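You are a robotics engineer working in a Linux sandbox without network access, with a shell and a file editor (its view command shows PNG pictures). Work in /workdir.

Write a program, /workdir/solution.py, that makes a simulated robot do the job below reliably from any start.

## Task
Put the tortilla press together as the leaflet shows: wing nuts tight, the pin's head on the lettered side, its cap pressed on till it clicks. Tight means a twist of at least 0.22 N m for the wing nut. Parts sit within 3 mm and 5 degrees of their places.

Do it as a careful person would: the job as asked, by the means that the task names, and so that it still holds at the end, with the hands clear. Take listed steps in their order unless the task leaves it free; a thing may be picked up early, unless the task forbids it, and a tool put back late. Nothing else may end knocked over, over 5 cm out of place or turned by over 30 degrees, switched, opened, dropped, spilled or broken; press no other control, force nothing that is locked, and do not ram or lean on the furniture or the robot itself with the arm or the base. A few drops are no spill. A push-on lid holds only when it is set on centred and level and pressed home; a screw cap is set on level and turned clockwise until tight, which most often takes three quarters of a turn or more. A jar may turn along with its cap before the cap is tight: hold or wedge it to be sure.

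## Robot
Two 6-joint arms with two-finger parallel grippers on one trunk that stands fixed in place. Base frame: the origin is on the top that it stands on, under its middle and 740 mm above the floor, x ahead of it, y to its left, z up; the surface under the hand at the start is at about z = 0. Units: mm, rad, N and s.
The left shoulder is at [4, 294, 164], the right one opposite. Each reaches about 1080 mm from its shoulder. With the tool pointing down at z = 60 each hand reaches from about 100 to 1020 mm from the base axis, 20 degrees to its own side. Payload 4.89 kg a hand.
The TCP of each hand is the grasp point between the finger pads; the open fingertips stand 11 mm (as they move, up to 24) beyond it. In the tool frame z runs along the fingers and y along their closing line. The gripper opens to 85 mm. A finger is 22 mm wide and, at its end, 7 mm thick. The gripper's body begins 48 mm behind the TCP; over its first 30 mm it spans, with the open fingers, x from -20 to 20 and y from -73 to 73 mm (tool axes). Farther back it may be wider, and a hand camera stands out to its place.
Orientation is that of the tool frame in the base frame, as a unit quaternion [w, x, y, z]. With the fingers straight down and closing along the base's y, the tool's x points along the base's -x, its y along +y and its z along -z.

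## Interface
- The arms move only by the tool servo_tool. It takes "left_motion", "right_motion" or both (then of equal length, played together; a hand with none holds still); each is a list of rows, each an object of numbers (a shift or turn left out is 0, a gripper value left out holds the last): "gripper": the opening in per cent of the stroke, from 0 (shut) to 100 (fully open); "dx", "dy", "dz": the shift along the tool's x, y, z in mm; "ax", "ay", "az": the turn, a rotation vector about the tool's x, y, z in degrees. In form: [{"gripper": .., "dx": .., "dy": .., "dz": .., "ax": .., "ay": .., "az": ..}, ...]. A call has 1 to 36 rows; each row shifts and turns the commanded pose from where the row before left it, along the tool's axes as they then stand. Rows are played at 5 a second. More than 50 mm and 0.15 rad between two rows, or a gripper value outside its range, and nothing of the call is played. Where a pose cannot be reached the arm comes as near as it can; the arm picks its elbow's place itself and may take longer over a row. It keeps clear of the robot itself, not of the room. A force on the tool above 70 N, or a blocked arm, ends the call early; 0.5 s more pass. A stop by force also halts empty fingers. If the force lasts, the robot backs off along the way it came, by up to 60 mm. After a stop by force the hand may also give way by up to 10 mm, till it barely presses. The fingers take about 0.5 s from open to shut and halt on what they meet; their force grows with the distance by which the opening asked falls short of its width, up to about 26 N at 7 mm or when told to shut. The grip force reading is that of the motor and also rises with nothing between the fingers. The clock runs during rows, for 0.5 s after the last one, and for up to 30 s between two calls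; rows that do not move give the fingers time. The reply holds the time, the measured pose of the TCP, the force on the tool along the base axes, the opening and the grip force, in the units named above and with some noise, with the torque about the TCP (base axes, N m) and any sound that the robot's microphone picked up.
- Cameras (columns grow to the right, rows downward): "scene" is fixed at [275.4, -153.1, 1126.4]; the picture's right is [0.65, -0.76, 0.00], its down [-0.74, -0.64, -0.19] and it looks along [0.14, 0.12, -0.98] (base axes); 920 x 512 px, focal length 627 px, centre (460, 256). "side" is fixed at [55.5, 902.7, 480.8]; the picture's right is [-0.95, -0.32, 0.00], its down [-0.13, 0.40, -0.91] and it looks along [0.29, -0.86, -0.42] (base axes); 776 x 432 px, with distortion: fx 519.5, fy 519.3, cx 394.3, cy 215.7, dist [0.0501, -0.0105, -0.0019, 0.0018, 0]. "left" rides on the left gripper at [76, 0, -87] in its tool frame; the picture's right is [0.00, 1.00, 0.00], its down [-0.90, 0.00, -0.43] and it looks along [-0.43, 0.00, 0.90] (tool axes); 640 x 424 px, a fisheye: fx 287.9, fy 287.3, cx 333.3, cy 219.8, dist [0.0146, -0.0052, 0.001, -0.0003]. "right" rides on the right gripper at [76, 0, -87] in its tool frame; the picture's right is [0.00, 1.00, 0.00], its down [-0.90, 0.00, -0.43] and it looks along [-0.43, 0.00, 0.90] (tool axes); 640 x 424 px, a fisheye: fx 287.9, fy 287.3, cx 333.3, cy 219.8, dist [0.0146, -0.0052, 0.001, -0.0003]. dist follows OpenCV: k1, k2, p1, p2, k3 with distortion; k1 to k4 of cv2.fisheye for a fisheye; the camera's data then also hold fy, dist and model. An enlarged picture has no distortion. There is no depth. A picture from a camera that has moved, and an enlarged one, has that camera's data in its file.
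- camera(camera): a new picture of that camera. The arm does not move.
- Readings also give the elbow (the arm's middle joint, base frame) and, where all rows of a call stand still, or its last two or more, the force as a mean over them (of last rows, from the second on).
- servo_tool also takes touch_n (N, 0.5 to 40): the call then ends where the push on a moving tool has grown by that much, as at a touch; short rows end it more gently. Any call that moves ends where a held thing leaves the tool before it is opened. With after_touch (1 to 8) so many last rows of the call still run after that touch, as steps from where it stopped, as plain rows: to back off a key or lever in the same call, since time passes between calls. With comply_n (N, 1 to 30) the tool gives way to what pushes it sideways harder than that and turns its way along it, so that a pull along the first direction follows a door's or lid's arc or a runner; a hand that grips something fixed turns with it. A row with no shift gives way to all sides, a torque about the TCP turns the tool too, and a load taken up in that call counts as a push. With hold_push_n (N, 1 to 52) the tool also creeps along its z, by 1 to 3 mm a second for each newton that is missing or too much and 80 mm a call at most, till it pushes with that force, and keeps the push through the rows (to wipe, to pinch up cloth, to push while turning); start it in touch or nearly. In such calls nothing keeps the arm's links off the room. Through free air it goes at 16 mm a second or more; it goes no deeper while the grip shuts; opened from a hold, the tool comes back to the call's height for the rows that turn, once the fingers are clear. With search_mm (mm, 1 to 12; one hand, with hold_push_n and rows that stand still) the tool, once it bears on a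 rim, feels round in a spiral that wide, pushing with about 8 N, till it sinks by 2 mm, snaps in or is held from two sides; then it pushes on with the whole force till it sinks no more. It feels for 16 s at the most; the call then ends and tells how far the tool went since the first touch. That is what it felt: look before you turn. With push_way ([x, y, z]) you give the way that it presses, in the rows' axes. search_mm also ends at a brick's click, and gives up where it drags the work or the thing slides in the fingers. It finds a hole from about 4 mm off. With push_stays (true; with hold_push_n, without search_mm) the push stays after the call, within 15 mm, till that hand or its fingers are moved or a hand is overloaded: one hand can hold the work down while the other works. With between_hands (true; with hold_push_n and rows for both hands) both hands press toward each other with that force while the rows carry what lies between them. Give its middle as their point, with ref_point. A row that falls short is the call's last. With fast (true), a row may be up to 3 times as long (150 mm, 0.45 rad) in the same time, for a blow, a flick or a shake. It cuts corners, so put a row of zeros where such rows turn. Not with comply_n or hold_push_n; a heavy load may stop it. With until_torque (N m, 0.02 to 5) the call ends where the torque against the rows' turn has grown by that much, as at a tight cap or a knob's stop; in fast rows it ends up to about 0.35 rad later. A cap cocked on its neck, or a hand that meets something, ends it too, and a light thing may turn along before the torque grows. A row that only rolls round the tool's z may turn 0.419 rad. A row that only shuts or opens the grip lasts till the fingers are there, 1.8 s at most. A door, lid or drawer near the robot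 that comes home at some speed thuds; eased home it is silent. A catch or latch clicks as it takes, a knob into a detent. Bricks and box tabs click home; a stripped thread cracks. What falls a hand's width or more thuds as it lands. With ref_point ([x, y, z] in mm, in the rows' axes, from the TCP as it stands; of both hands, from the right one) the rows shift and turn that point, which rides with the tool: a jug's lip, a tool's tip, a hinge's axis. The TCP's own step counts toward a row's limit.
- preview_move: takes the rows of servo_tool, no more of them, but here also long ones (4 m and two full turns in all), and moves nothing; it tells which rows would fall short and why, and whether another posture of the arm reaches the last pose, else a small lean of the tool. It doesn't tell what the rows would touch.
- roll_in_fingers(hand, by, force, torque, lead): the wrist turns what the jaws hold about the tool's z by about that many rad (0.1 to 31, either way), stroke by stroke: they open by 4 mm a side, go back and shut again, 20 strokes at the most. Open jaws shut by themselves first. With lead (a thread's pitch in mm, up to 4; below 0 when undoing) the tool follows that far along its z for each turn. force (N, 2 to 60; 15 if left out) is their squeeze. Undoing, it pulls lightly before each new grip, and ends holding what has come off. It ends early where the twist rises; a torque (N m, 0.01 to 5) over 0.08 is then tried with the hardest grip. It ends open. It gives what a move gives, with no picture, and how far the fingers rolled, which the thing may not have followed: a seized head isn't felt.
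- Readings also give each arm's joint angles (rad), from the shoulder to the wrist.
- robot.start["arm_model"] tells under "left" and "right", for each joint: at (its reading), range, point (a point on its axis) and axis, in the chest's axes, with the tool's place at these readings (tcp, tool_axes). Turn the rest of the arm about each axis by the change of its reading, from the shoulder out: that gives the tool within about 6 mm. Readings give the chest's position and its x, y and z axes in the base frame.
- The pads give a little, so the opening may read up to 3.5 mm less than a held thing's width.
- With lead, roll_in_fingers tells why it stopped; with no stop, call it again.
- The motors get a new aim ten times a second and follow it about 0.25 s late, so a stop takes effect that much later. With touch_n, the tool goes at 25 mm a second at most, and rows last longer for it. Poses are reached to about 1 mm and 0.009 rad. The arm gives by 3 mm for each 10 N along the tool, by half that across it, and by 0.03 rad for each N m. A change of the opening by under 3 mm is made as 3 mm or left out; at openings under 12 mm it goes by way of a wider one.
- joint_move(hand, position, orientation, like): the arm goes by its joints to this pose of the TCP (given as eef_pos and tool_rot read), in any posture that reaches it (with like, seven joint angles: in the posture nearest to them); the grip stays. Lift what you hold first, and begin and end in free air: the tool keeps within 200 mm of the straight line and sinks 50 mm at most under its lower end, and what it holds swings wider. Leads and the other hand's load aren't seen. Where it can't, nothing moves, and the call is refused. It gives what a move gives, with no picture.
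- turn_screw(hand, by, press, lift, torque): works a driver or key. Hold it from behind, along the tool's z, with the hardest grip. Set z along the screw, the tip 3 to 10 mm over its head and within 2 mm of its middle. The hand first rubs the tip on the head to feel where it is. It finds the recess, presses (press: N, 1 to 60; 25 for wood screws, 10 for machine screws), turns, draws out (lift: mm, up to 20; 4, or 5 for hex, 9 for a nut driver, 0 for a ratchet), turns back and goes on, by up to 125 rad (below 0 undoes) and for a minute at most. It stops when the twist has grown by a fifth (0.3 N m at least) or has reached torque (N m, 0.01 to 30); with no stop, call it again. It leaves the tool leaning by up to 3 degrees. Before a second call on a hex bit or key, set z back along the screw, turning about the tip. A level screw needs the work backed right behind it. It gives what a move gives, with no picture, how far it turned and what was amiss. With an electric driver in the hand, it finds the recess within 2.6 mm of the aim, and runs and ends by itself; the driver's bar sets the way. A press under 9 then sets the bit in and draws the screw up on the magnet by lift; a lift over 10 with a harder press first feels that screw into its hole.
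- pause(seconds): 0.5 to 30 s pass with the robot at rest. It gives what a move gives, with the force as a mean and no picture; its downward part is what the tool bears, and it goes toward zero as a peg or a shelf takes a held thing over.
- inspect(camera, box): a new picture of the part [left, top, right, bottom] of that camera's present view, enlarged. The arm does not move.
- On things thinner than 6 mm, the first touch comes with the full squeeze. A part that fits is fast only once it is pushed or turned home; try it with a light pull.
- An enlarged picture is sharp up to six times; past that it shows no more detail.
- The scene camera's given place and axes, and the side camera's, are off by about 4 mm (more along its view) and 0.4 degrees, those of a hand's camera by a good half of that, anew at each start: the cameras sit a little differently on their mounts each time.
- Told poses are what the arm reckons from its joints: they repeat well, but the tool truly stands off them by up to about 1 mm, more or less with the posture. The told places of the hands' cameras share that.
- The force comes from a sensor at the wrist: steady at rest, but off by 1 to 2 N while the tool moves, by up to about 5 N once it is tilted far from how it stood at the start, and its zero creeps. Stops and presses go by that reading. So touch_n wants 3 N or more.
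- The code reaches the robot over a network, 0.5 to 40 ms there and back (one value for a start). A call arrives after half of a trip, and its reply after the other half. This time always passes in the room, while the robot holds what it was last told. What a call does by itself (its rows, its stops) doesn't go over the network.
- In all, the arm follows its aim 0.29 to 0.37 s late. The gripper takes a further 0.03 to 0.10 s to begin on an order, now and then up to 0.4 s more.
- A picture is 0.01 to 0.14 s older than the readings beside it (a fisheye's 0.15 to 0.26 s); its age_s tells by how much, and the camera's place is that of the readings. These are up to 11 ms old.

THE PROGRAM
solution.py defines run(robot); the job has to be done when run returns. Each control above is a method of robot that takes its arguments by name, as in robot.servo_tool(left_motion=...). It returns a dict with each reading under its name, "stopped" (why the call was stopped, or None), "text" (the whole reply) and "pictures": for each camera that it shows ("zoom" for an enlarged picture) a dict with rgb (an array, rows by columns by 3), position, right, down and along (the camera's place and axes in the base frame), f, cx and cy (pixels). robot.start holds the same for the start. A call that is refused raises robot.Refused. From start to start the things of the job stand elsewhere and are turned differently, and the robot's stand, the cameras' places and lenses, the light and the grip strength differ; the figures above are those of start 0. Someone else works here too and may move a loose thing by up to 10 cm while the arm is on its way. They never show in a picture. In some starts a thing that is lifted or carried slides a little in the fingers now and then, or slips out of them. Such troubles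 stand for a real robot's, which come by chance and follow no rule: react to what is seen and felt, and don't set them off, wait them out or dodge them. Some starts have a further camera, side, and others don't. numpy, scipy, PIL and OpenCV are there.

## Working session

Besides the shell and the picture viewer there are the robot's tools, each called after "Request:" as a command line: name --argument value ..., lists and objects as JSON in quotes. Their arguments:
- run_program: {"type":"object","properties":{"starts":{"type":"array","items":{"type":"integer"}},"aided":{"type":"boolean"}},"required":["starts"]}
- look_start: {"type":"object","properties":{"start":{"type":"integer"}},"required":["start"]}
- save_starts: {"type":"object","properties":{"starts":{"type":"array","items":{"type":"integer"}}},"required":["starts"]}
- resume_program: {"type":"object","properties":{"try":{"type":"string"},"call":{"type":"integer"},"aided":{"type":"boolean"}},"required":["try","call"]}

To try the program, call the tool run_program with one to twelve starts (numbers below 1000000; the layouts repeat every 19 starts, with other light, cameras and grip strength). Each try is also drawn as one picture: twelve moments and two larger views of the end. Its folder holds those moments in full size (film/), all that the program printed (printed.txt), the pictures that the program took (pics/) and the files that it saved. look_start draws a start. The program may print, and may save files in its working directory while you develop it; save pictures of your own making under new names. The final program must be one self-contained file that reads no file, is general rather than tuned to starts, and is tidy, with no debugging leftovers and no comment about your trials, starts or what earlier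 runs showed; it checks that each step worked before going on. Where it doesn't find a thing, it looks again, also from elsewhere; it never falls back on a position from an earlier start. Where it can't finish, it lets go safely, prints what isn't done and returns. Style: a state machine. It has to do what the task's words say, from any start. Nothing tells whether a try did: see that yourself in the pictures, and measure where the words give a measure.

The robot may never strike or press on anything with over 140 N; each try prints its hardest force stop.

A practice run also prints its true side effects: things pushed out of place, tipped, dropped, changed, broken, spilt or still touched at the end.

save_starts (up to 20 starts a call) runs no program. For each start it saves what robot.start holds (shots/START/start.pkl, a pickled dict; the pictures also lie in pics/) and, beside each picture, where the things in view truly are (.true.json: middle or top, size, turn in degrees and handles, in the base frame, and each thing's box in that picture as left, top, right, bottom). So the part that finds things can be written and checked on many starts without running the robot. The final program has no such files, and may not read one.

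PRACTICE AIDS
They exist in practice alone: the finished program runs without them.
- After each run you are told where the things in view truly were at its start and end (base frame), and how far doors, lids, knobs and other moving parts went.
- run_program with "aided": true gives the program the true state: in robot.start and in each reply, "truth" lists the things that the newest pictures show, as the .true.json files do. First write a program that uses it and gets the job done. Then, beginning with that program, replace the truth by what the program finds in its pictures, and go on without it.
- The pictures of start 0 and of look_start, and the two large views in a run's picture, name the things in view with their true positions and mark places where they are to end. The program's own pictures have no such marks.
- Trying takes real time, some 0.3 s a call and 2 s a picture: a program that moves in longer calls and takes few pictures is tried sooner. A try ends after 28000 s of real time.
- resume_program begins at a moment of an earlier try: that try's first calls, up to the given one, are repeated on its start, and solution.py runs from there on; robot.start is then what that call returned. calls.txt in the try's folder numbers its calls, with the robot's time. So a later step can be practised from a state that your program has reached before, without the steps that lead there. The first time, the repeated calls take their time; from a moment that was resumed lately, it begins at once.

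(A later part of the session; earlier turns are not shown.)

```bash
cd /workdir; ls runs/003_start0; cat > dev/mont.py <<'EOF'
import pickle,sys,cv2,numpy as np
def mont(ims,cols,w=None,labels=None):
    out=[]
    for i,im in enumerate(ims):
        im=im.copy()
        if w: im=cv2.resize(im,(w,int(round(im.shape[0]*w/im.shape[1]))),interpolation=cv2.INTER_AREA)
        if labels: cv2.putText(im,str(labels[i]),(4,16),0,0.5,(0,255,255),1,cv2.LINE_AA)
        out.append(im)
    H=max(i.shape[0] for i in out);W=max(i.shape[1] for i in out)
    out=[cv2.copyMakeBorder(i,0,H-i.shape[0],0,W-i.shape[1],0) for i in out]
    while len(out)%cols: out.append(np.zeros((H,W,3),np.uint8))
    return np.vstack([np.hstack(out[i:i+cols]) for i in range(0,len(out),cols)])
if __name__=='__main__':
    L=pickle.load(open(sys.argv[1],'rb')); idx=[int(i) for i in sys.argv[2].split(',')]
    cols=int(sys.argv[3]); w=int(sys.argv[4]); g=float(sys.argv[6]) if len(sys.argv)>6 else 1
    ims=[(255*(L[i]['rgb'][:,:,::-1]/255.)**g).astype(np.uint8) for i in idx]
    cv2.imwrite(sys.argv[5],mont(ims,cols,w,[f"{i} {L[i]['name']}" for i in idx]))
EOF
python3 dev/mont.py runs/003_start0/log.pkl 1,2,3,4,5,6,7,8,9 3 520 my/a.png 0.8; python3 dev/mont.py runs/003_start0/log.pkl 10,11,12,13,14,15,16,17,18 3 520 my/b.png 0.8; python3 dev/mont.py runs/003_start0/log.pkl 19,20,21,22,23,24,25,26,27,28,29,30 4 480 my/c.png 0.7
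```

```text
calls.txt
film
film.png
log.pkl
pics
printed.txt
solution.py
```

View /workdir/my/a.png

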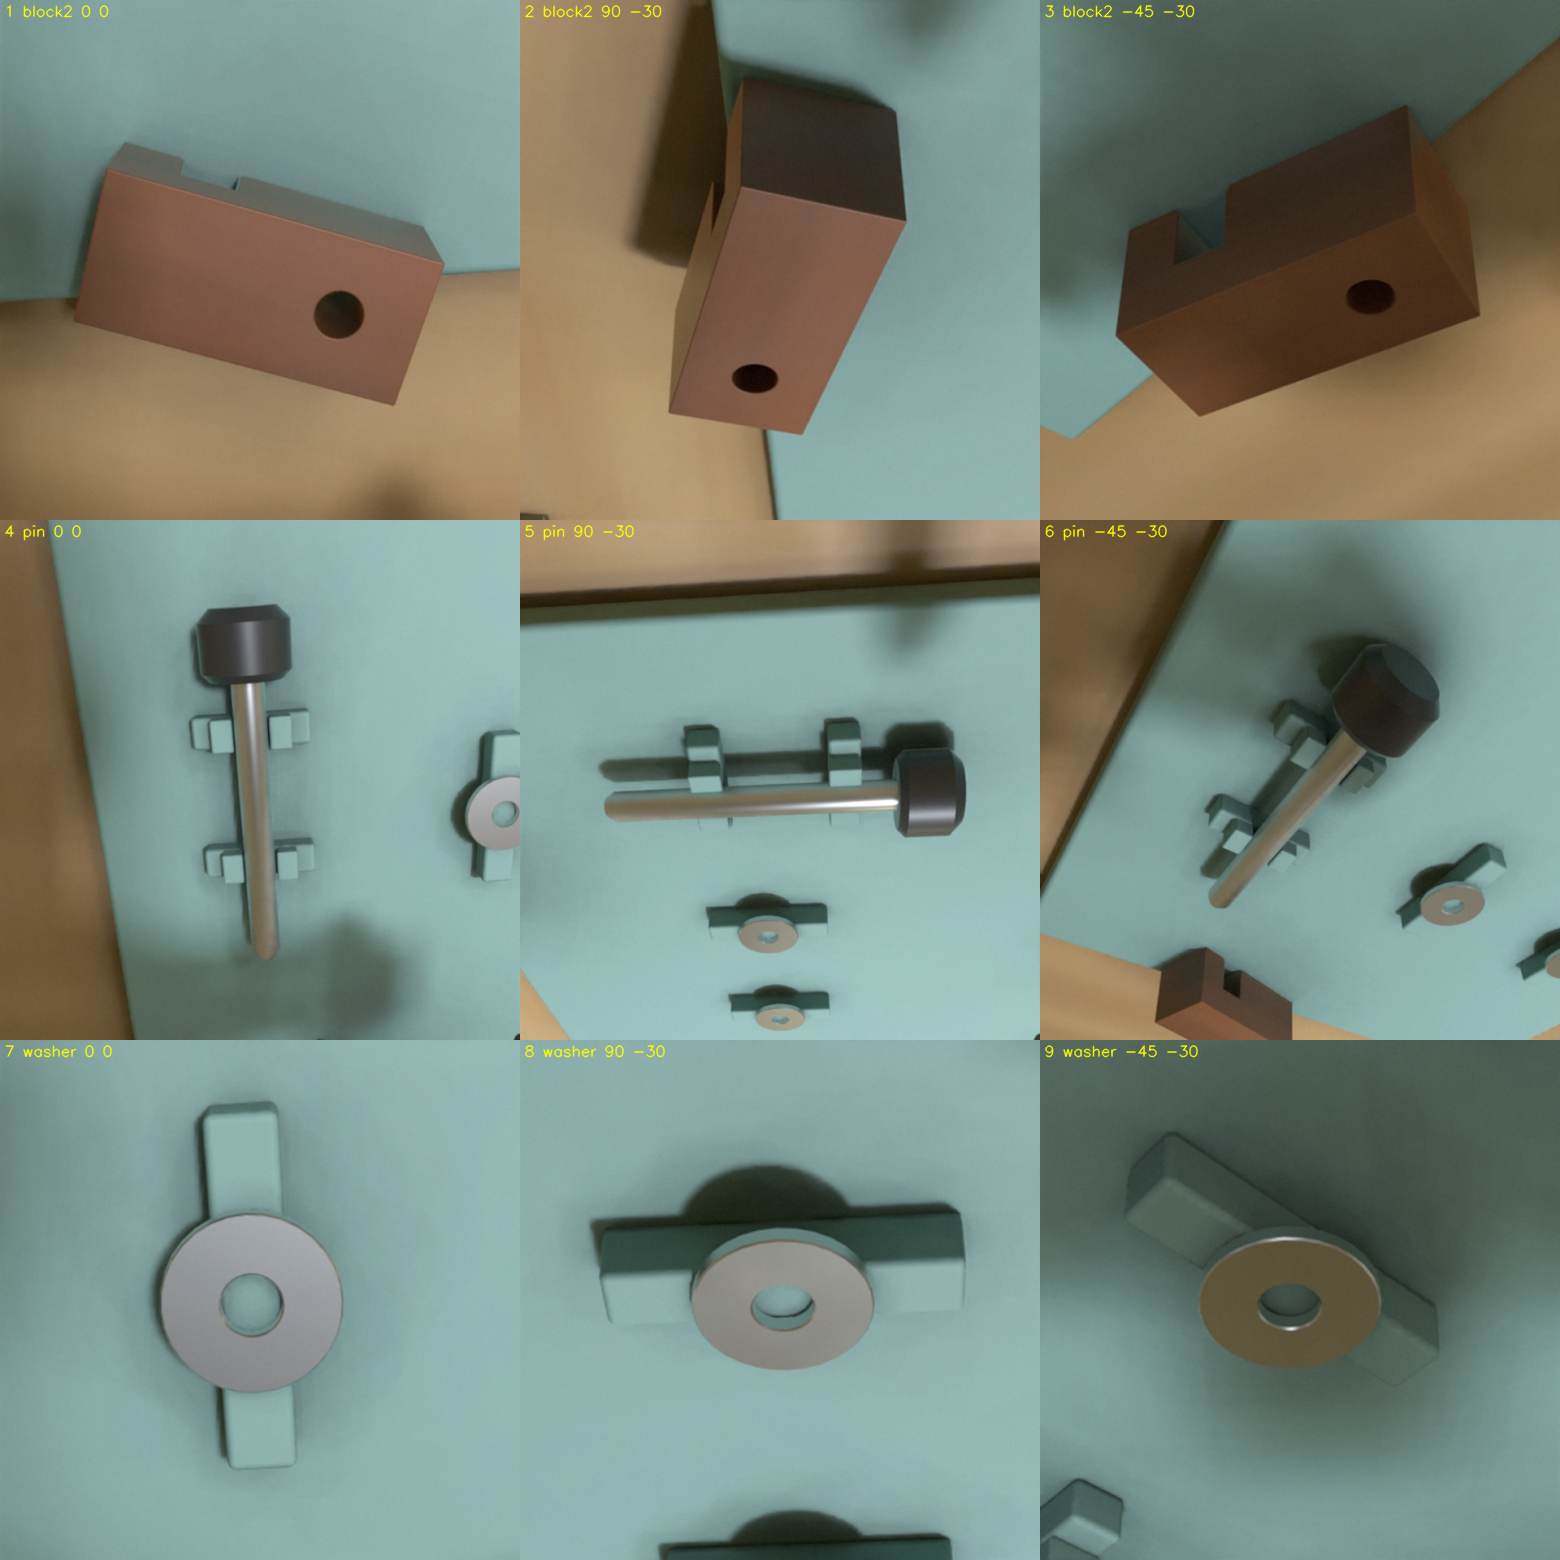

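View /workdir/my/b.png

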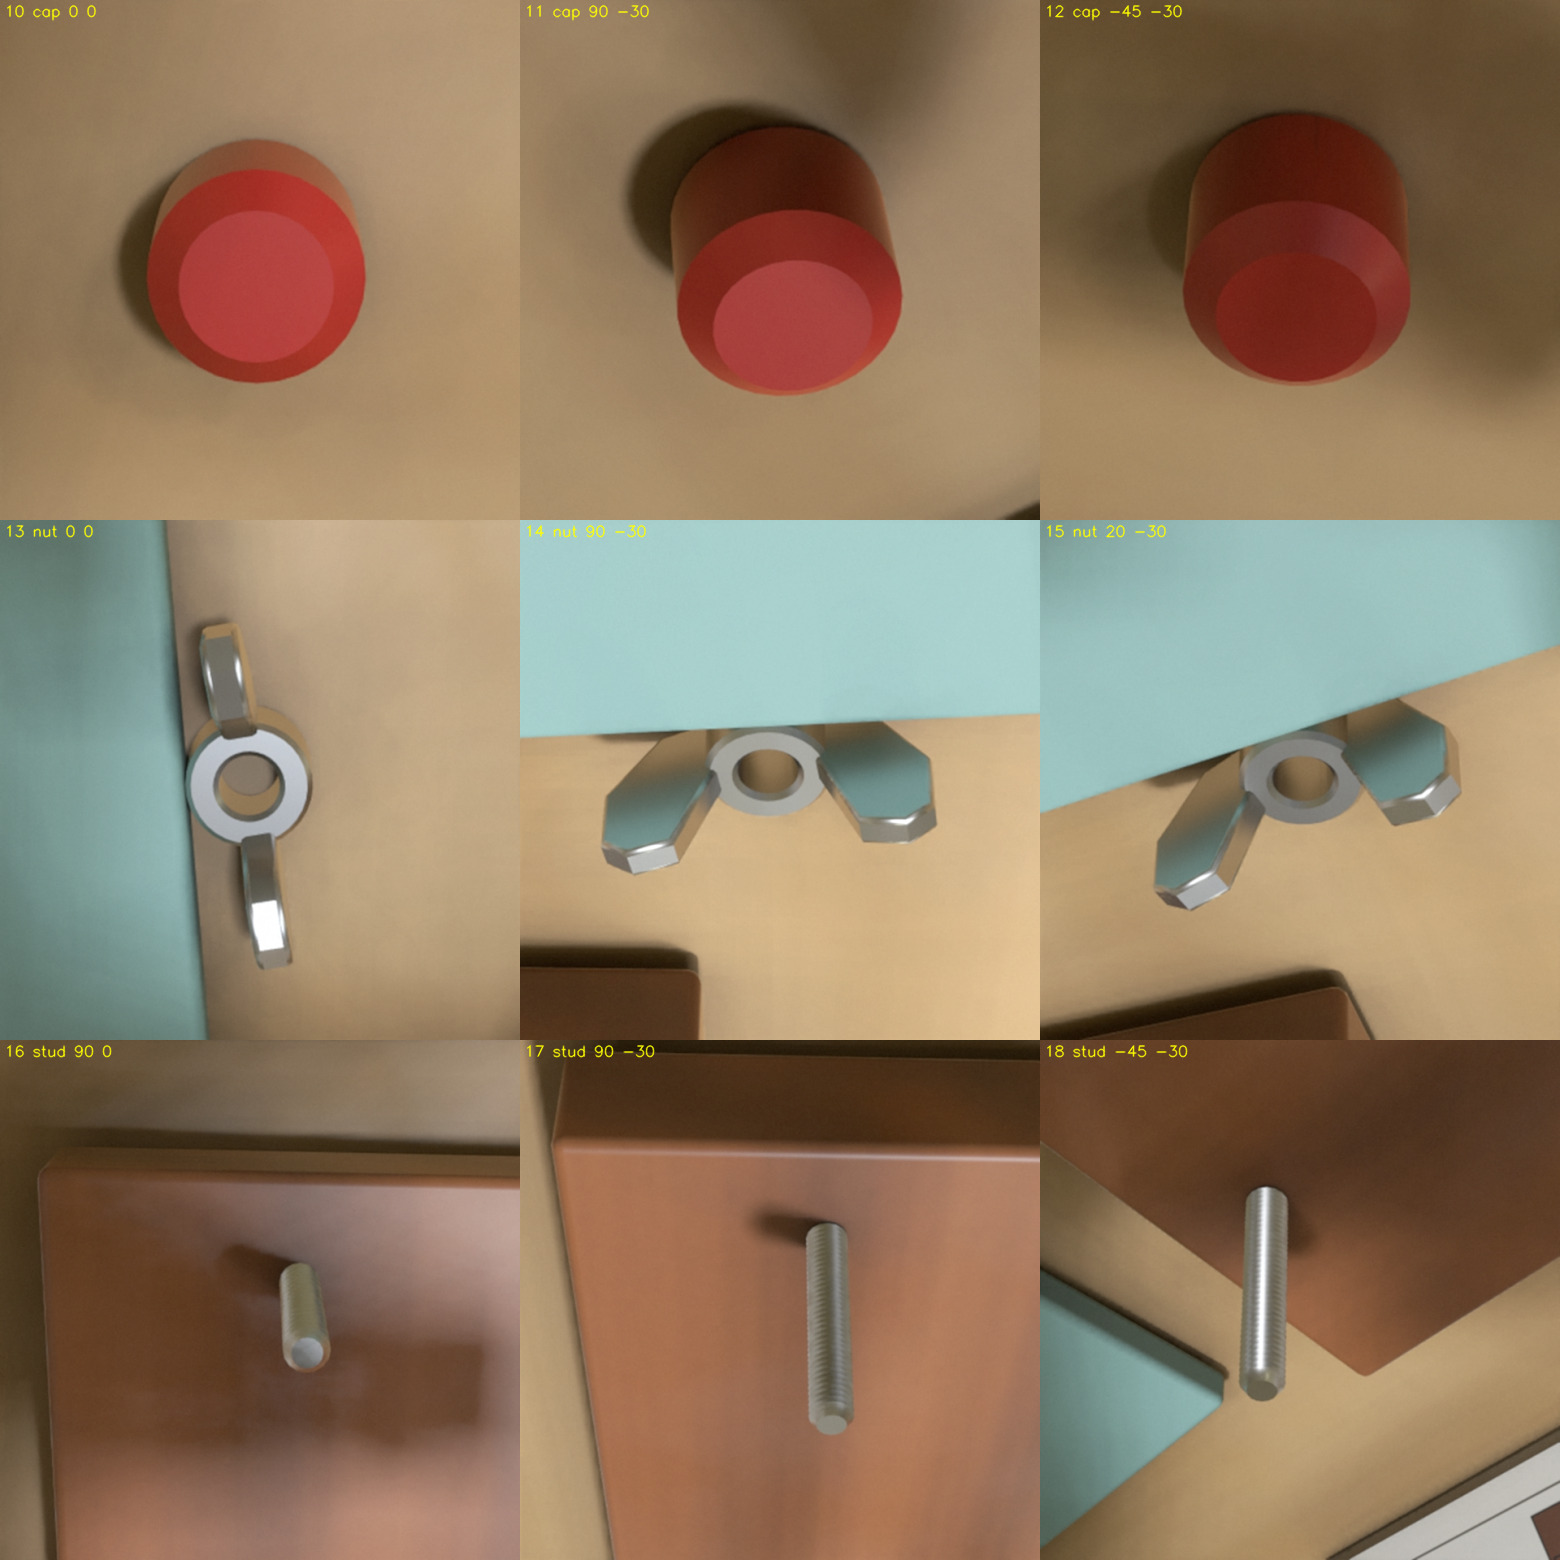

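View /workdir/my/c.png

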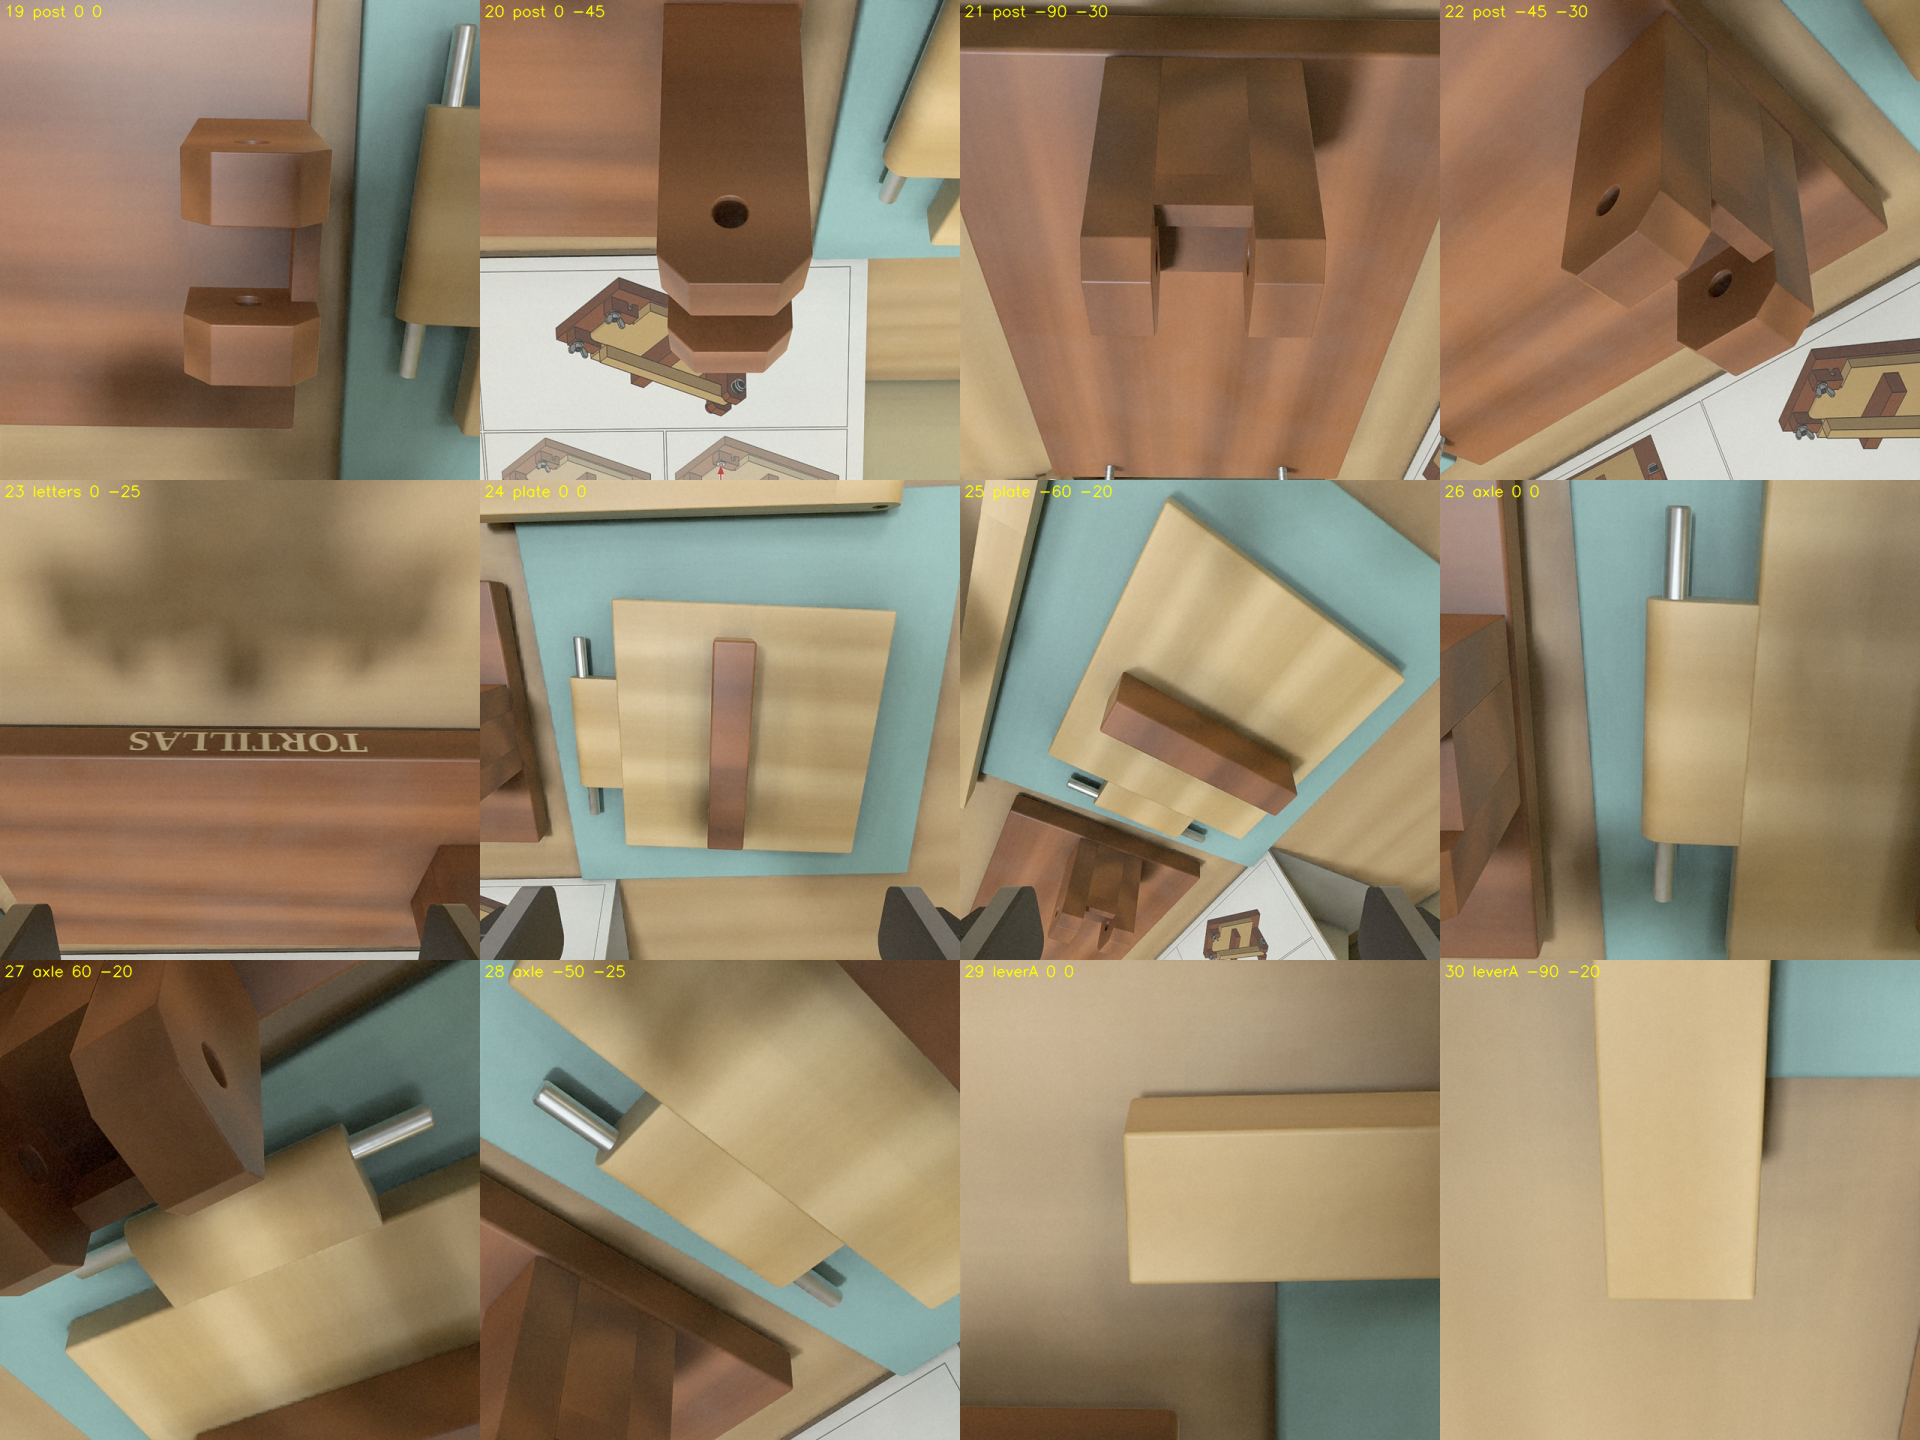

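```bash
mkdir -p /workdir/src && cd /workdir
cat > src/a_geom.py <<'EOF'
import cv2
import numpy as np
from scipy.spatial.transform import Rotation

# ---------------------------------------------------------------- geometry

X, Y, Z = np.eye(3)


def unit(v):
    v = np.asarray(v, float)
    return v / np.maximum(np.linalg.norm(v, axis=-1, keepdims=True), 1e-12)


def frame(position=(0, 0, 0), rotation=np.eye(3)):
    pose = np.eye(4)
    pose[:3, :3], pose[:3, 3] = rotation, position
    return pose


def shift(x=0.0, y=0.0, z=0.0):
    return frame((x, y, z))


def turn(axis, degrees):
    return frame(rotation=Rotation.from_rotvec(unit(axis) * np.radians(degrees)).as_matrix())


def twist(step):
    """The pose of a shift (mm) and a rotation vector (rad)."""
    return frame(step[:3], Rotation.from_rotvec(step[3:]).as_matrix())


def untwist(pose):
    return np.r_[pose[:3, 3], Rotation.from_matrix(pose[:3, :3]).as_rotvec()]


def inverse(pose):
    return frame(-pose[:3, :3].T @ pose[:3, 3], pose[:3, :3].T)


def carry(pose, points):
    return np.asarray(points, float) @ pose[:3, :3].T + pose[:3, 3]


def moved(pose, offset):
    return frame(pose[:3, 3] + offset, pose[:3, :3])


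def angle(a, b):
    return float(np.degrees(np.arccos(np.clip(unit(a) @ unit(b), -1, 1))))


def gap(a, b):
    """Distance (mm) and angle (degrees) between two poses."""
    step = untwist(inverse(a) @ b)
    return float(np.linalg.norm(step[:3])), float(np.degrees(np.linalg.norm(step[3:])))


def heading(direction):
    return float(np.degrees(np.arctan2(direction[1], direction[0])))


class Solid:
    """A convex body skinned over a stack of polygons."""

    def __init__(self, rings):
        rings = np.asarray(rings, float)
        self.corners = rings.reshape(-1, 3)
        self.centre = self.corners.mean(0)
        self.radius = np.linalg.norm(self.corners - self.centre, axis=1).max()
        after = np.roll(rings, -1, 1)
        side = unit(np.cross(after[1:] - rings[:-1], rings[1:] - after[:-1]))
        side *= np.sign(np.sum(side * (rings[1:] - self.centre), -1, keepdims=True))
        lid = unit(np.cross(rings[0] - rings[0].mean(0), after[0] - rings[0].mean(0)).sum(0))
        lid *= np.sign(lid @ (rings[-1].mean(0) - rings[0].mean(0)))
        lids = np.broadcast_to(lid, side[:1].shape)
        faces = np.concatenate([-lids, side, lids])
        parts = zip((rings, after, faces[:-1], faces[1:]),
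                    (rings[:-1], rings[1:], np.roll(side, 1, 1), side))
        self.edges = np.stack([np.concatenate(pair).reshape(-1, 3) for pair in parts], 1)
        self.normals = np.vstack([side.reshape(-1, 3), -lid, lid])
        self.levels = (self.corners @ self.normals.T).max(0)

    def depth(self, points):
        """Roughly how far the points lie outside of the body; below zero inside."""
        return (points @ self.normals.T - self.levels).max(-1)

    def hides(self, points, eye, margin):
        """Which points the body, grown by the margin, hides from the eye."""
        hidden = np.zeros(len(points), bool)
        rays = points - eye
        near = np.linalg.norm(np.cross(self.centre - eye, unit(rays)), axis=1) < self.radius + margin + 1
        speed = rays[near] @ self.normals.T
        reach = (self.levels + margin - self.normals @ eye) / np.where(np.abs(speed) < 1e-9, 1e-9, speed)
        enter = np.where(speed <= -1e-9, reach, 0).max(1)
        leave = np.where(speed > -1e-9, reach, 1).min(1)
        hidden[near] = enter < np.minimum(leave, 1)
        return hidden


def lift_outline(outline, axis, level):
    return np.insert(np.asarray(outline, float), axis, level, axis=1)


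def prism(outline, axis, low, high):
    return Solid([lift_outline(outline, axis, level) for level in (low, high)])


def box(x, y, z):
    return prism([(x[0], y[0]), (x[1], y[0]), (x[1], y[1]), (x[0], y[1])], 2, *z)


def circle(radius, centre=(0, 0), sides=24):
    turns = np.arange(sides) * 2 * np.pi / sides
    return np.column_stack([np.cos(turns), np.sin(turns)]) * radius + centre


def lathe(profile, axis=2, centre=(0, 0)):
    return Solid([lift_outline(circle(radius, centre), axis, level) for radius, level in profile])


def rim(radius, axis, level, facing, centre=(0, 0)):
    """The edges of a round hole in a face."""
    ring = lift_outline(circle(radius, centre), axis, level)
    normal = np.tile(np.eye(3)[axis] * facing, (len(ring), 1))
    return np.stack([ring, np.roll(ring, -1, 0), normal, normal], 1)
EOF
cat > dev/meas.py <<'EOF'
import sys,pickle; sys.path.insert(0,'/workdir/src'); sys.path.insert(0,'/workdir/dev')
from a_geom import *
from mont import mont
L=pickle.load(open('/workdir/runs/003_start0/log.pkl','rb'))
def campose(p):
    R=np.column_stack([p['right'],p['down'],p['along']]); u,_,v=np.linalg.svd(R); return frame(p['position'],u@v)
def proj(p,fix,P):
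    c=carry(inverse(campose(p)@twist(fix)),P); return c[:,:2]/c[:,2:]*p['f']+[p['cx']-.5,p['cy']-.5]
def feat(rgb,s=1.0):
    f=np.log(cv2.GaussianBlur(rgb.astype(np.float32),(0,0),s)+12)
    return np.dstack([f.mean(2),1.5*(f[...,0]-f[...,1]),1.0*(f[...,1]-f[...,2])])
def edges(model):
    sol,rims=model
    E=np.concatenate([s.edges for s in sol]+list(rims))
    sharp=np.sum(E[:,2]*E[:,3],1)<np.cos(np.radians(28)); sharp[sum(len(s.edges) for s in sol):]=True
    return E,sharp
def samples(model,step):
    E,sharp=edges(model); n=np.maximum(1,np.round(np.linalg.norm(E[:,1]-E[:,0],axis=1)/step)).astype(int)
    i=np.repeat(np.arange(len(E)),n); t=np.concatenate([(np.arange(k)+.5)/k for k in n])
    P=E[i,0]+(E[i,1]-E[i,0])*t[:,None]; n1,n2=E[i,2],E[i,3]
    ins=lambda Q: np.any([s.depth(Q)<0 for s in model[0]],0)
    isrim=np.sum(n1*n2,1)>.9999
    flat=(ins(P+.3*n2-.1*n1)&~ins(P+.3*n2+.1*n1))|(ins(P+.3*n1-.1*n2)&~ins(P+.3*n1+.1*n2))
    k=~flat|isrim|~sharp[i]
    return i[k],t[k]
def pts(model,i,t):
    E,_=edges(model); return E[i,0]+(E[i,1]-E[i,0])*t[:,None]
def visible(model,i,t,eye):
    E,sharp=edges(model); P=pts(model,i,t); d=unit(eye-P)
    f1=np.sum(d*E[i,2],1)>0; f2=np.sum(d*E[i,3],1)>0
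    ok=(f1!=f2)|(sharp[i]&f1&f2)
    for s in model[0]: ok&=~s.hides(P,eye,-.15)
    return ok,P,unit(E[i,1]-E[i,0])
def search(F,u,n,R):
    s=np.arange(-R-1,R+2); tg=n[:,::-1]*[1,-1]; prof=0
    for k in(-2,0,2):
        q=(u[:,None]+s[None,:,None]*n[:,None]+k*tg[:,None]).astype(np.float32)
        prof=prof+cv2.remap(F,q[...,0],q[...,1],cv2.INTER_LINEAR,borderMode=cv2.BORDER_REPLICATE)/3
    g=np.linalg.norm(prof[:,2:]-prof[:,:-2],axis=2)/2; s=s[1:-1]
    pk=np.zeros_like(g); pk[:,1:-1]=np.where((g[:,1:-1]>=g[:,2:])&(g[:,1:-1]>g[:,:-2]),g[:,1:-1],0)
    j=np.clip((np.minimum(pk,.06)*np.exp(-(s/R)**2)).argmax(1),1,len(s)-2); r=np.arange(len(u))
    a,b,c=g[r,j-1],g[r,j],g[r,j+1]
    return s[j]+np.clip(.5*(a-c)/np.minimum(a-2*b+c,-1e-9),-.5,.5),pk[r,j]
def solve(items,par,free,Rs,verbose=True,prior={}):
    # items: (builder(par)->model, posefn(par)->pose, [pic idx], step)
    FE={}
    fixof=lambda par,p: np.array([par[p['hand'][0]+k] for k in('x','y','z','a','b','c')])*[1,1,1,.01,.01,.01]
    p0=dict(par)
    for Rmm in Rs:
        obs=[]
        for b,pf,idx,step in items:
            m=b(par); i,t=samples(m,step); T=pf(par)
            for j in idx:
                p=L[j]; fx=fixof(par,p); eye=carry(inverse(T),(campose(p)@twist(fx))[:3,3])
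                ok,P,tg=visible(m,i,t,eye); W=carry(T,P); u=proj(p,fx,W); u2=proj(p,fx,carry(T,P+.1*tg))
                h,w=p['rgb'].shape[:2]; ok&=(u>6).all(1)&(u<[w-6,h-6]).all(1)
                if ok.sum()<3: continue
                n=unit(u2-u)[:,::-1]*[1,-1]; sc=p['f']/np.median(np.linalg.norm(P[ok]-eye,axis=1))
                if j not in FE: FE[j]=feat(p['rgb'],1.2)
                R=max(3,int(Rmm*sc)); d,g=search(FE[j],u[ok],n[ok],R)
                obs.append((b,pf,j,i[ok],t[ok],u[ok]+d[:,None]*n[ok],n[ok],np.clip((g-.004)/.02,0,1),sc))
        def res(par):
            out=[];cache={}
            for b,pf,j,i,t,u,n,w,sc in obs:
                if b not in cache: cache[b]=b(par)
                out.append(np.sum((proj(L[j],fixof(par,L[j]),carry(pf(par),pts(cache[b],i,t)))-u)*n,1)/sc)
            return np.concatenate(out)
        w0=np.concatenate([o[7] for o in obs]); r=res(par)
        J=np.column_stack([(res({**par,k:par[k]+.01})-r)/.01 for k in free])
        lam=np.array([prior.get(k,.02) for k in free]); off=np.array([par[k]-p0[k] for k in free])
        x=np.zeros(len(free))
        for it in range(8):
            e=r+J@x; w=w0/(1+(e/(Rmm*.25))**2)**2
            x=-np.linalg.solve(J.T@(J*w[:,None])+np.diag(lam),J.T@(w*r)+lam*off)
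        for k,v in zip(free,x): par[k]+=v
    e=r+J@x
    if verbose: print('med',np.median(abs(e[w0>.5])).round(3),{k:round(float(par[k]),2) for k in free})
    return par
def overlay(items,par,idx,fn,cols=3,w=520,g=.7):
    ims=[]
    for j in idx:
        p=L[j]; im=(255*(p['rgb'][:,:,::-1]/255.)**g).astype(np.uint8).copy(); fx=np.array([par[p['hand'][0]+k] for k in('x','y','z','a','b','c')])*[1,1,1,.01,.01,.01]
        for b,pf,ii,step in items:
            if j not in ii: continue
            m=b(par); i,t=samples(m,step); T=pf(par); eye=carry(inverse(T),(campose(p)@twist(fx))[:3,3])
            ok,P,_=visible(m,i,t,eye)
            for u in proj(p,fx,carry(T,P[ok])): cv2.circle(im,tuple(int(v) for v in np.clip(u*16,-1e5,1e5)),16,(0,255,0),-1,cv2.LINE_AA,4)
        ims.append(im)
    cv2.imwrite(fn,mont(ims,cols,w,idx))
def tri(obs,par=None):
    A=np.zeros((3,3));b=np.zeros(3)
    for j,u in obs:
        p=L[j]; T=campose(p)
        if par: T=T@twist(np.array([par[p['hand'][0]+k] for k in('x','y','z','a','b','c')])*[1,1,1,.01,.01,.01])
        d=T[:3,:3]@unit([(u[0]-p['cx'])/p['f'],(u[1]-p['cy'])/p['f'],1]); M=np.eye(3)-np.outer(d,d); A+=M; b+=M@T[:3,3]
    return np.linalg.solve(A,b)
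EOF
cat > dev/m1.py <<'EOF'
from meas import *
B=inverse(shift(386,58,0)@turn(Z,-91))
def c(j,x,y): k=j-19; return (j,((x-480*(k%4))*640/480,(y-480*(k//4))*640/480))
def b(j,x,y): k=j-10; return (j,((x-520*(k%3))*640/520,(y-520*(k//3))*640/520))
def a(j,x,y): k=j-1; return (j,((x-520*(k%3))*640/520,(y-520*(k//3))*640/520))
for n,o in dict(hole=[c(19,251,142),c(20,730,211),c(22,1607,200)],holein=[c(19,248,299),c(22,1719,283)],
  topnearback=[c(19,303,154),c(20,790,285),c(22,1659,190)],
  topnear2=[c(19,211,153),c(20,688,284)],
  shoulder=[c(19,181,148),c(20,657,254),c(22,1562,268)],shoulder2=[c(19,332,150),c(20,812,257),c(21,1082,237)],
  wall=[c(21,1156,205),c(22,1714,200)],wall2=[c(21,1253,205),c(22,1773,250),c(19,319,303)],
  studtop=[b(16,307,1352),b(17,831,1424),b(18,1262,1390)],studfoot=[b(16,298,1280),b(17,826,1236),b(18,1267,1200)],
  corner=[b(16,40,1174),b(17,555,1141)]).items():
    print(n,carry(B,tri(o)).round(1))
P=inverse(shift(398,358,10)@turn(Z,-93))
for n,o in dict(c1=[c(24,895,611),c(25,1168,499)],c2=[c(24,614,600),c(25,1049,752)],c3=[c(24,852,852),c(25,1404,678)],bar1=[c(24,756,642),c(25,1122,704)],bar2=[c(24,714,642),c(25,1102,728)],bar3=[c(24,743,849),c(25,1296,795)],
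   ax=[c(26,1679,507),c(28,538,1097)],ax2=[c(26,1663,900),c(27,431,1118)],t=[c(26,1758,604),c(28,662,1103)]).items():
    print(n,carry(P,tri(o)).round(1))
EOF
cd dev; python3 m1.py
```

```text
hole [-128.8  -32.4   90.3]
holein [-129.1   12.4   89.6]
topnearback [-144.7  -31.   105.8]
topnear2 [-118.2  -32.8  111.6]
shoulder [-110.7  -31.9  102.4]
shoulder2 [-149.1  -31.5  102.3]
wall [-149.6  -11.9   89.4]
wall2 [-150.    13.5   89.3]
studtop [134.5  57.2  59. ]
studfoot [134.3  57.3  22.8]
corner [149.2  96.   22. ]
c1 [-112.1  -93.4    9.3]
c2 [ 75.6 -90.8  10.6]
c3 [-113.9   87.9   13.8]
bar1 [-17.5 -70.   52.7]
bar2 [  8.  -70.4  47.2]
bar3 [-19.2  68.6  52.8]
ax [100.4 -67.1   9. ]
ax2 [129.2 -33.2 118.9]
t [ 74.3 -41.1  14.3]
```

```bash
cd /workdir/dev; cat > m2.py <<'EOF'
from meas import *
def rbox(x,y,z,r):
    k=r*(1-np.sqrt(.5))
    def ring(i,zz):
        rr=max(r-i,.02); pts=[]
        for cx,cy,a0 in((x[1]-r,y[1]-r,0),(x[0]+r,y[1]-r,90),(x[0]+r,y[0]+r,180),(x[1]-r,y[0]+r,270)):
            pts+=[(cx+rr*np.cos(np.radians(a0+a)),cy+rr*np.sin(np.radians(a0+a)),zz) for a in(0,22.5,45,67.5,90)]
        return pts
    A=np.radians([11,34,56,79,90])
    prof=[(r-r*np.sin(a),r-r*np.cos(a)) for a in A]
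    return Solid([ring(i,z[0]+h) for i,h in prof]+[ring(i,z[1]-h) for i,h in prof[::-1]])
def base(p):
    ch=[(p['p0'],p['th']),(p['p1'],p['th']),(p['p1'],112-p['chz']),(p['p1']-p['chx'],112),(p['p0']+p['chx'],112),(p['p0'],112-p['chz'])]
    s=[rbox((-150,150),(-95,95),(0,p['th']),p['br']),prism(ch,1,p['gi'],p['go']),prism(ch,1,-p['go'],-p['gi']),
       box((p['p0'],p['p1']),(-p['gi'],p['gi']),(p['th'],p['floor'])),box((p['p0'],p['wx']),(-p['gi'],p['gi']),(p['floor'],p['wz']))]
    s+=[lathe([(p['sr'],p['th']),(p['sr'],p['sz']-1.2),(2,p['sz'])],2,(p['sx'],k*p['sy'])) for k in(1,-1)]
    return s,[rim(p['hr'],1,y,f,(p['hx'],p['hz'])) for y,f in((-p['go'],-1),(-p['gi'],1),(p['gi'],-1),(p['go'],1))]
def plate(p):
    s=[rbox((p['a0'],p['a1']),(-90,90),(0,p['at']),p['ar']),rbox((-p['bw'],p['bw']),(-p['bl'],p['bl']),(p['at']-3,56),1),
       prism([(p['a1']-3,0)]+[(p['ax']+p['tr']*np.sin(a),p['tz']-p['tr']*np.cos(a)) for a in np.linspace(0,np.pi,9)]+[(p['a1']-3,p['tz']+p['tr'])],1,-p['tw'],p['tw']),
       lathe([(p['axr'],-p['axl']),(p['axr'],p['axl'])],1,(p['axx'],p['axz']))]
    return s,[]
def block(p):
    l=p['kl'];w=p['kw'];h=p['kh']
    return [box((-l,l),(-w,w),(p['nz'],h)),box((-l,p['n0']),(-w,w),(-h,p['nz'])),box((p['n1'],l),(-w,w),(-h,p['nz']))],[rim(p['khr'],2,h,1,(p['khx'],0))]
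def pin(p):
    return [lathe([(p['hr0'],0),(p['hr1'],p['hc']),(p['hr1'],p['hl']-p['hc2']),(p['hr2'],p['hl'])]),lathe([(p['pr'],p['hl']),(p['pr'],p['pl']-p['tl']),(p['tr0'],p['pl'])])],[]
def cap(p): return [lathe([(p['cr'],0),(p['cr'],p['ch']-p['cc']),(p['cr2'],p['ch'])])],[]
def washer(p): return [lathe([(p['wr'],0),(p['wr'],p['wt'])])],[rim(p['wh'],2,p['wt'],1)]
par=dict(p0=-150,p1=-110,th=22,chz=10,chx=8,gi=12,go=32,br=2,floor=78,wx=-143,wz=90,sr=3,sz=59.5,sx=134,sy=58,hr=4.6,hx=-130,hz=90,
 a0=-96,a1=90,at=16,ar=2,bw=12,bl=70,ax=115,tr=8,tz=8,tw=42,axr=4,axl=68,axx=115,axz=8,
 kl=26,kw=12,kh=12,nz=0,n0=-16,n1=-7,khr=3.6,khx=14,
 hr0=8,hr1=11,hc=3,hl=16,hc2=1,hr2=10,pr=4,pl=91,tl=3,tr0=2.5,cr=10,ch=17,cc=3,cr2=7,wr=10,wt=2,wh=3.5,
 Bx=386,By=58,Ba=-91,Px=398.5,Py=373,Pa=-93,Kx=479,Ky=-267,Ka=74,Ix=333.6,Iy=-311,Ia=4,Iz=21,Cx=374,Cy=-402,Wx=384,Wy=-242,Wz=18)
for h in'lr':
    for k in'xyzabc': par[h+k]=0
pose=lambda n,z:(lambda p: shift(p[n+'x'],p[n+'y'],p.get(n+'z',z))@turn(Z,p.get(n+'a',0)))
items=[(base,pose('B',0),[16,17,18,19,20,21,22,23,24,25,26,27,28],2),(plate,pose('P',10),[19,24,25,26,27,28],3),(block,pose('K',22),[1,2,3,6],1),
 (pin,lambda p:pose('I',21)(p)@turn(Y,90),[4,5,6],1),(cap,pose('C',0),[10,11,12],1),(washer,pose('W',18),[7,8,9,5,6],1)]
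if __name__=='__main__':
    cam=[h+k for h in'lr' for k in'xyzabc']; ps=[k for k in par if k[0].isupper()]
    solve(items,par,cam+ps,[5,4,3,3,2,2])
    dims=[k for k in par if k not in cam+ps]
    solve(items,par,cam+ps+dims,[3,3,2,2,1.5,1,1,.7,.7],prior={k:.3 for k in dims})
    pickle.dump(par,open('par.pkl','wb'))
    overlay(items,par,[19,21,22,24,25,26,27,28,3,4,11,17],'../my/a.png',4,480)
EOF
time python3 m2.py
```

```text
med 0.225 {'lx': -0.54, 'ly': -0.25, 'lz': 4.75, 'la': -0.34, 'lb': -0.02, 'lc': -0.2, 'rx': 1.01, 'ry': 2.32, 'rz': -0.79, 'ra': 0.91, 'rb': -0.03, 'rc': -0.21, 'Bx': 387.59, 'By': 58.1, 'Ba': -90.8, 'Px': 399.66, 'Py': 372.37, 'Pa': -92.22, 'Kx': 479.26, 'Ky': -266.72, 'Ka': 74.32, 'Ix': 333.91, 'Iy': -311.11, 'Ia': 3.69, 'Iz': 21.35, 'Cx': 374.08, 'Cy': -402.23, 'Wx': 383.77, 'Wy': -242.72, 'Wz': 18.03}
med 0.104 {'lx': 0.58, 'ly': 0.99, 'lz': 4.18, 'la': -0.34, 'lb': -0.3, 'lc': -0.04, 'rx': 1.19, 'ry': 1.78, 'rz': -0.53, 'ra': 0.74, 'rb': -0.11, 'rc': -0.12, 'Bx': 387.29, 'By': 58.26, 'Ba': -90.83, 'Px': 399.09, 'Py': 372.3, 'Pa': -92.47, 'Kx': 479.19, 'Ky': -266.66, 'Ka': 74.34, 'Ix': 333.98, 'Iy': -311.07, 'Ia': 3.67, 'Iz': 21.16, 'Cx': 374.2, 'Cy': -402.16, 'Wx': 383.74, 'Wy': -242.66, 'Wz': 17.79, 'p0': -148.31, 'p1': -110.48, 'th': 24.09, 'chz': 8.21, 'chx': 7.79, 'gi': 13.14, 'go': 30.83, 'br': 2.53, 'floor': 79.6, 'wx': -141.05, 'wz': 91.79, 'sr': 3.65, 'sz': 59.41, 'sx': 134.42, 'sy': 59.1, 'hr': 4.8, 'hx': -128.44, 'hz': 91.53, 'a0': -95.73, 'a1': 89.51, 'at': 18.25, 'ar': 2.43, 'bw': 12.42, 'bl': 69.55, 'ax': 114.99, 'tr': 8.46, 'tz': 9.05, 'tw': 40.09, 'axr': 3.98, 'axl': 65.8, 'axx': 114.34, 'axz': 8.84, 'kl': 26.08, 'kw': 11.99, 'kh': 11.73, 'nz': 1.36, 'n0': -15.84, 'n1': -6.91, 'khr': 3.7, 'khx': 13.12, 'hr0': 7.82, 'hr1':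 11.0, 'hc': 2.89, 'hl': 15.89, 'hc2': 1.92, 'hr2': 9.18, 'pr': 3.98, 'pl': 91.08, 'tl': 2.74, 'tr0': 2.24, 'cr': 10.11, 'ch': 16.42, 'cc': 3.11, 'cr2': 7.08, 'wr': 9.91, 'wt': 2.06, 'wh': 3.47}
real	0m14.554s
user	0m21.428s
sys	0m0.623s
```

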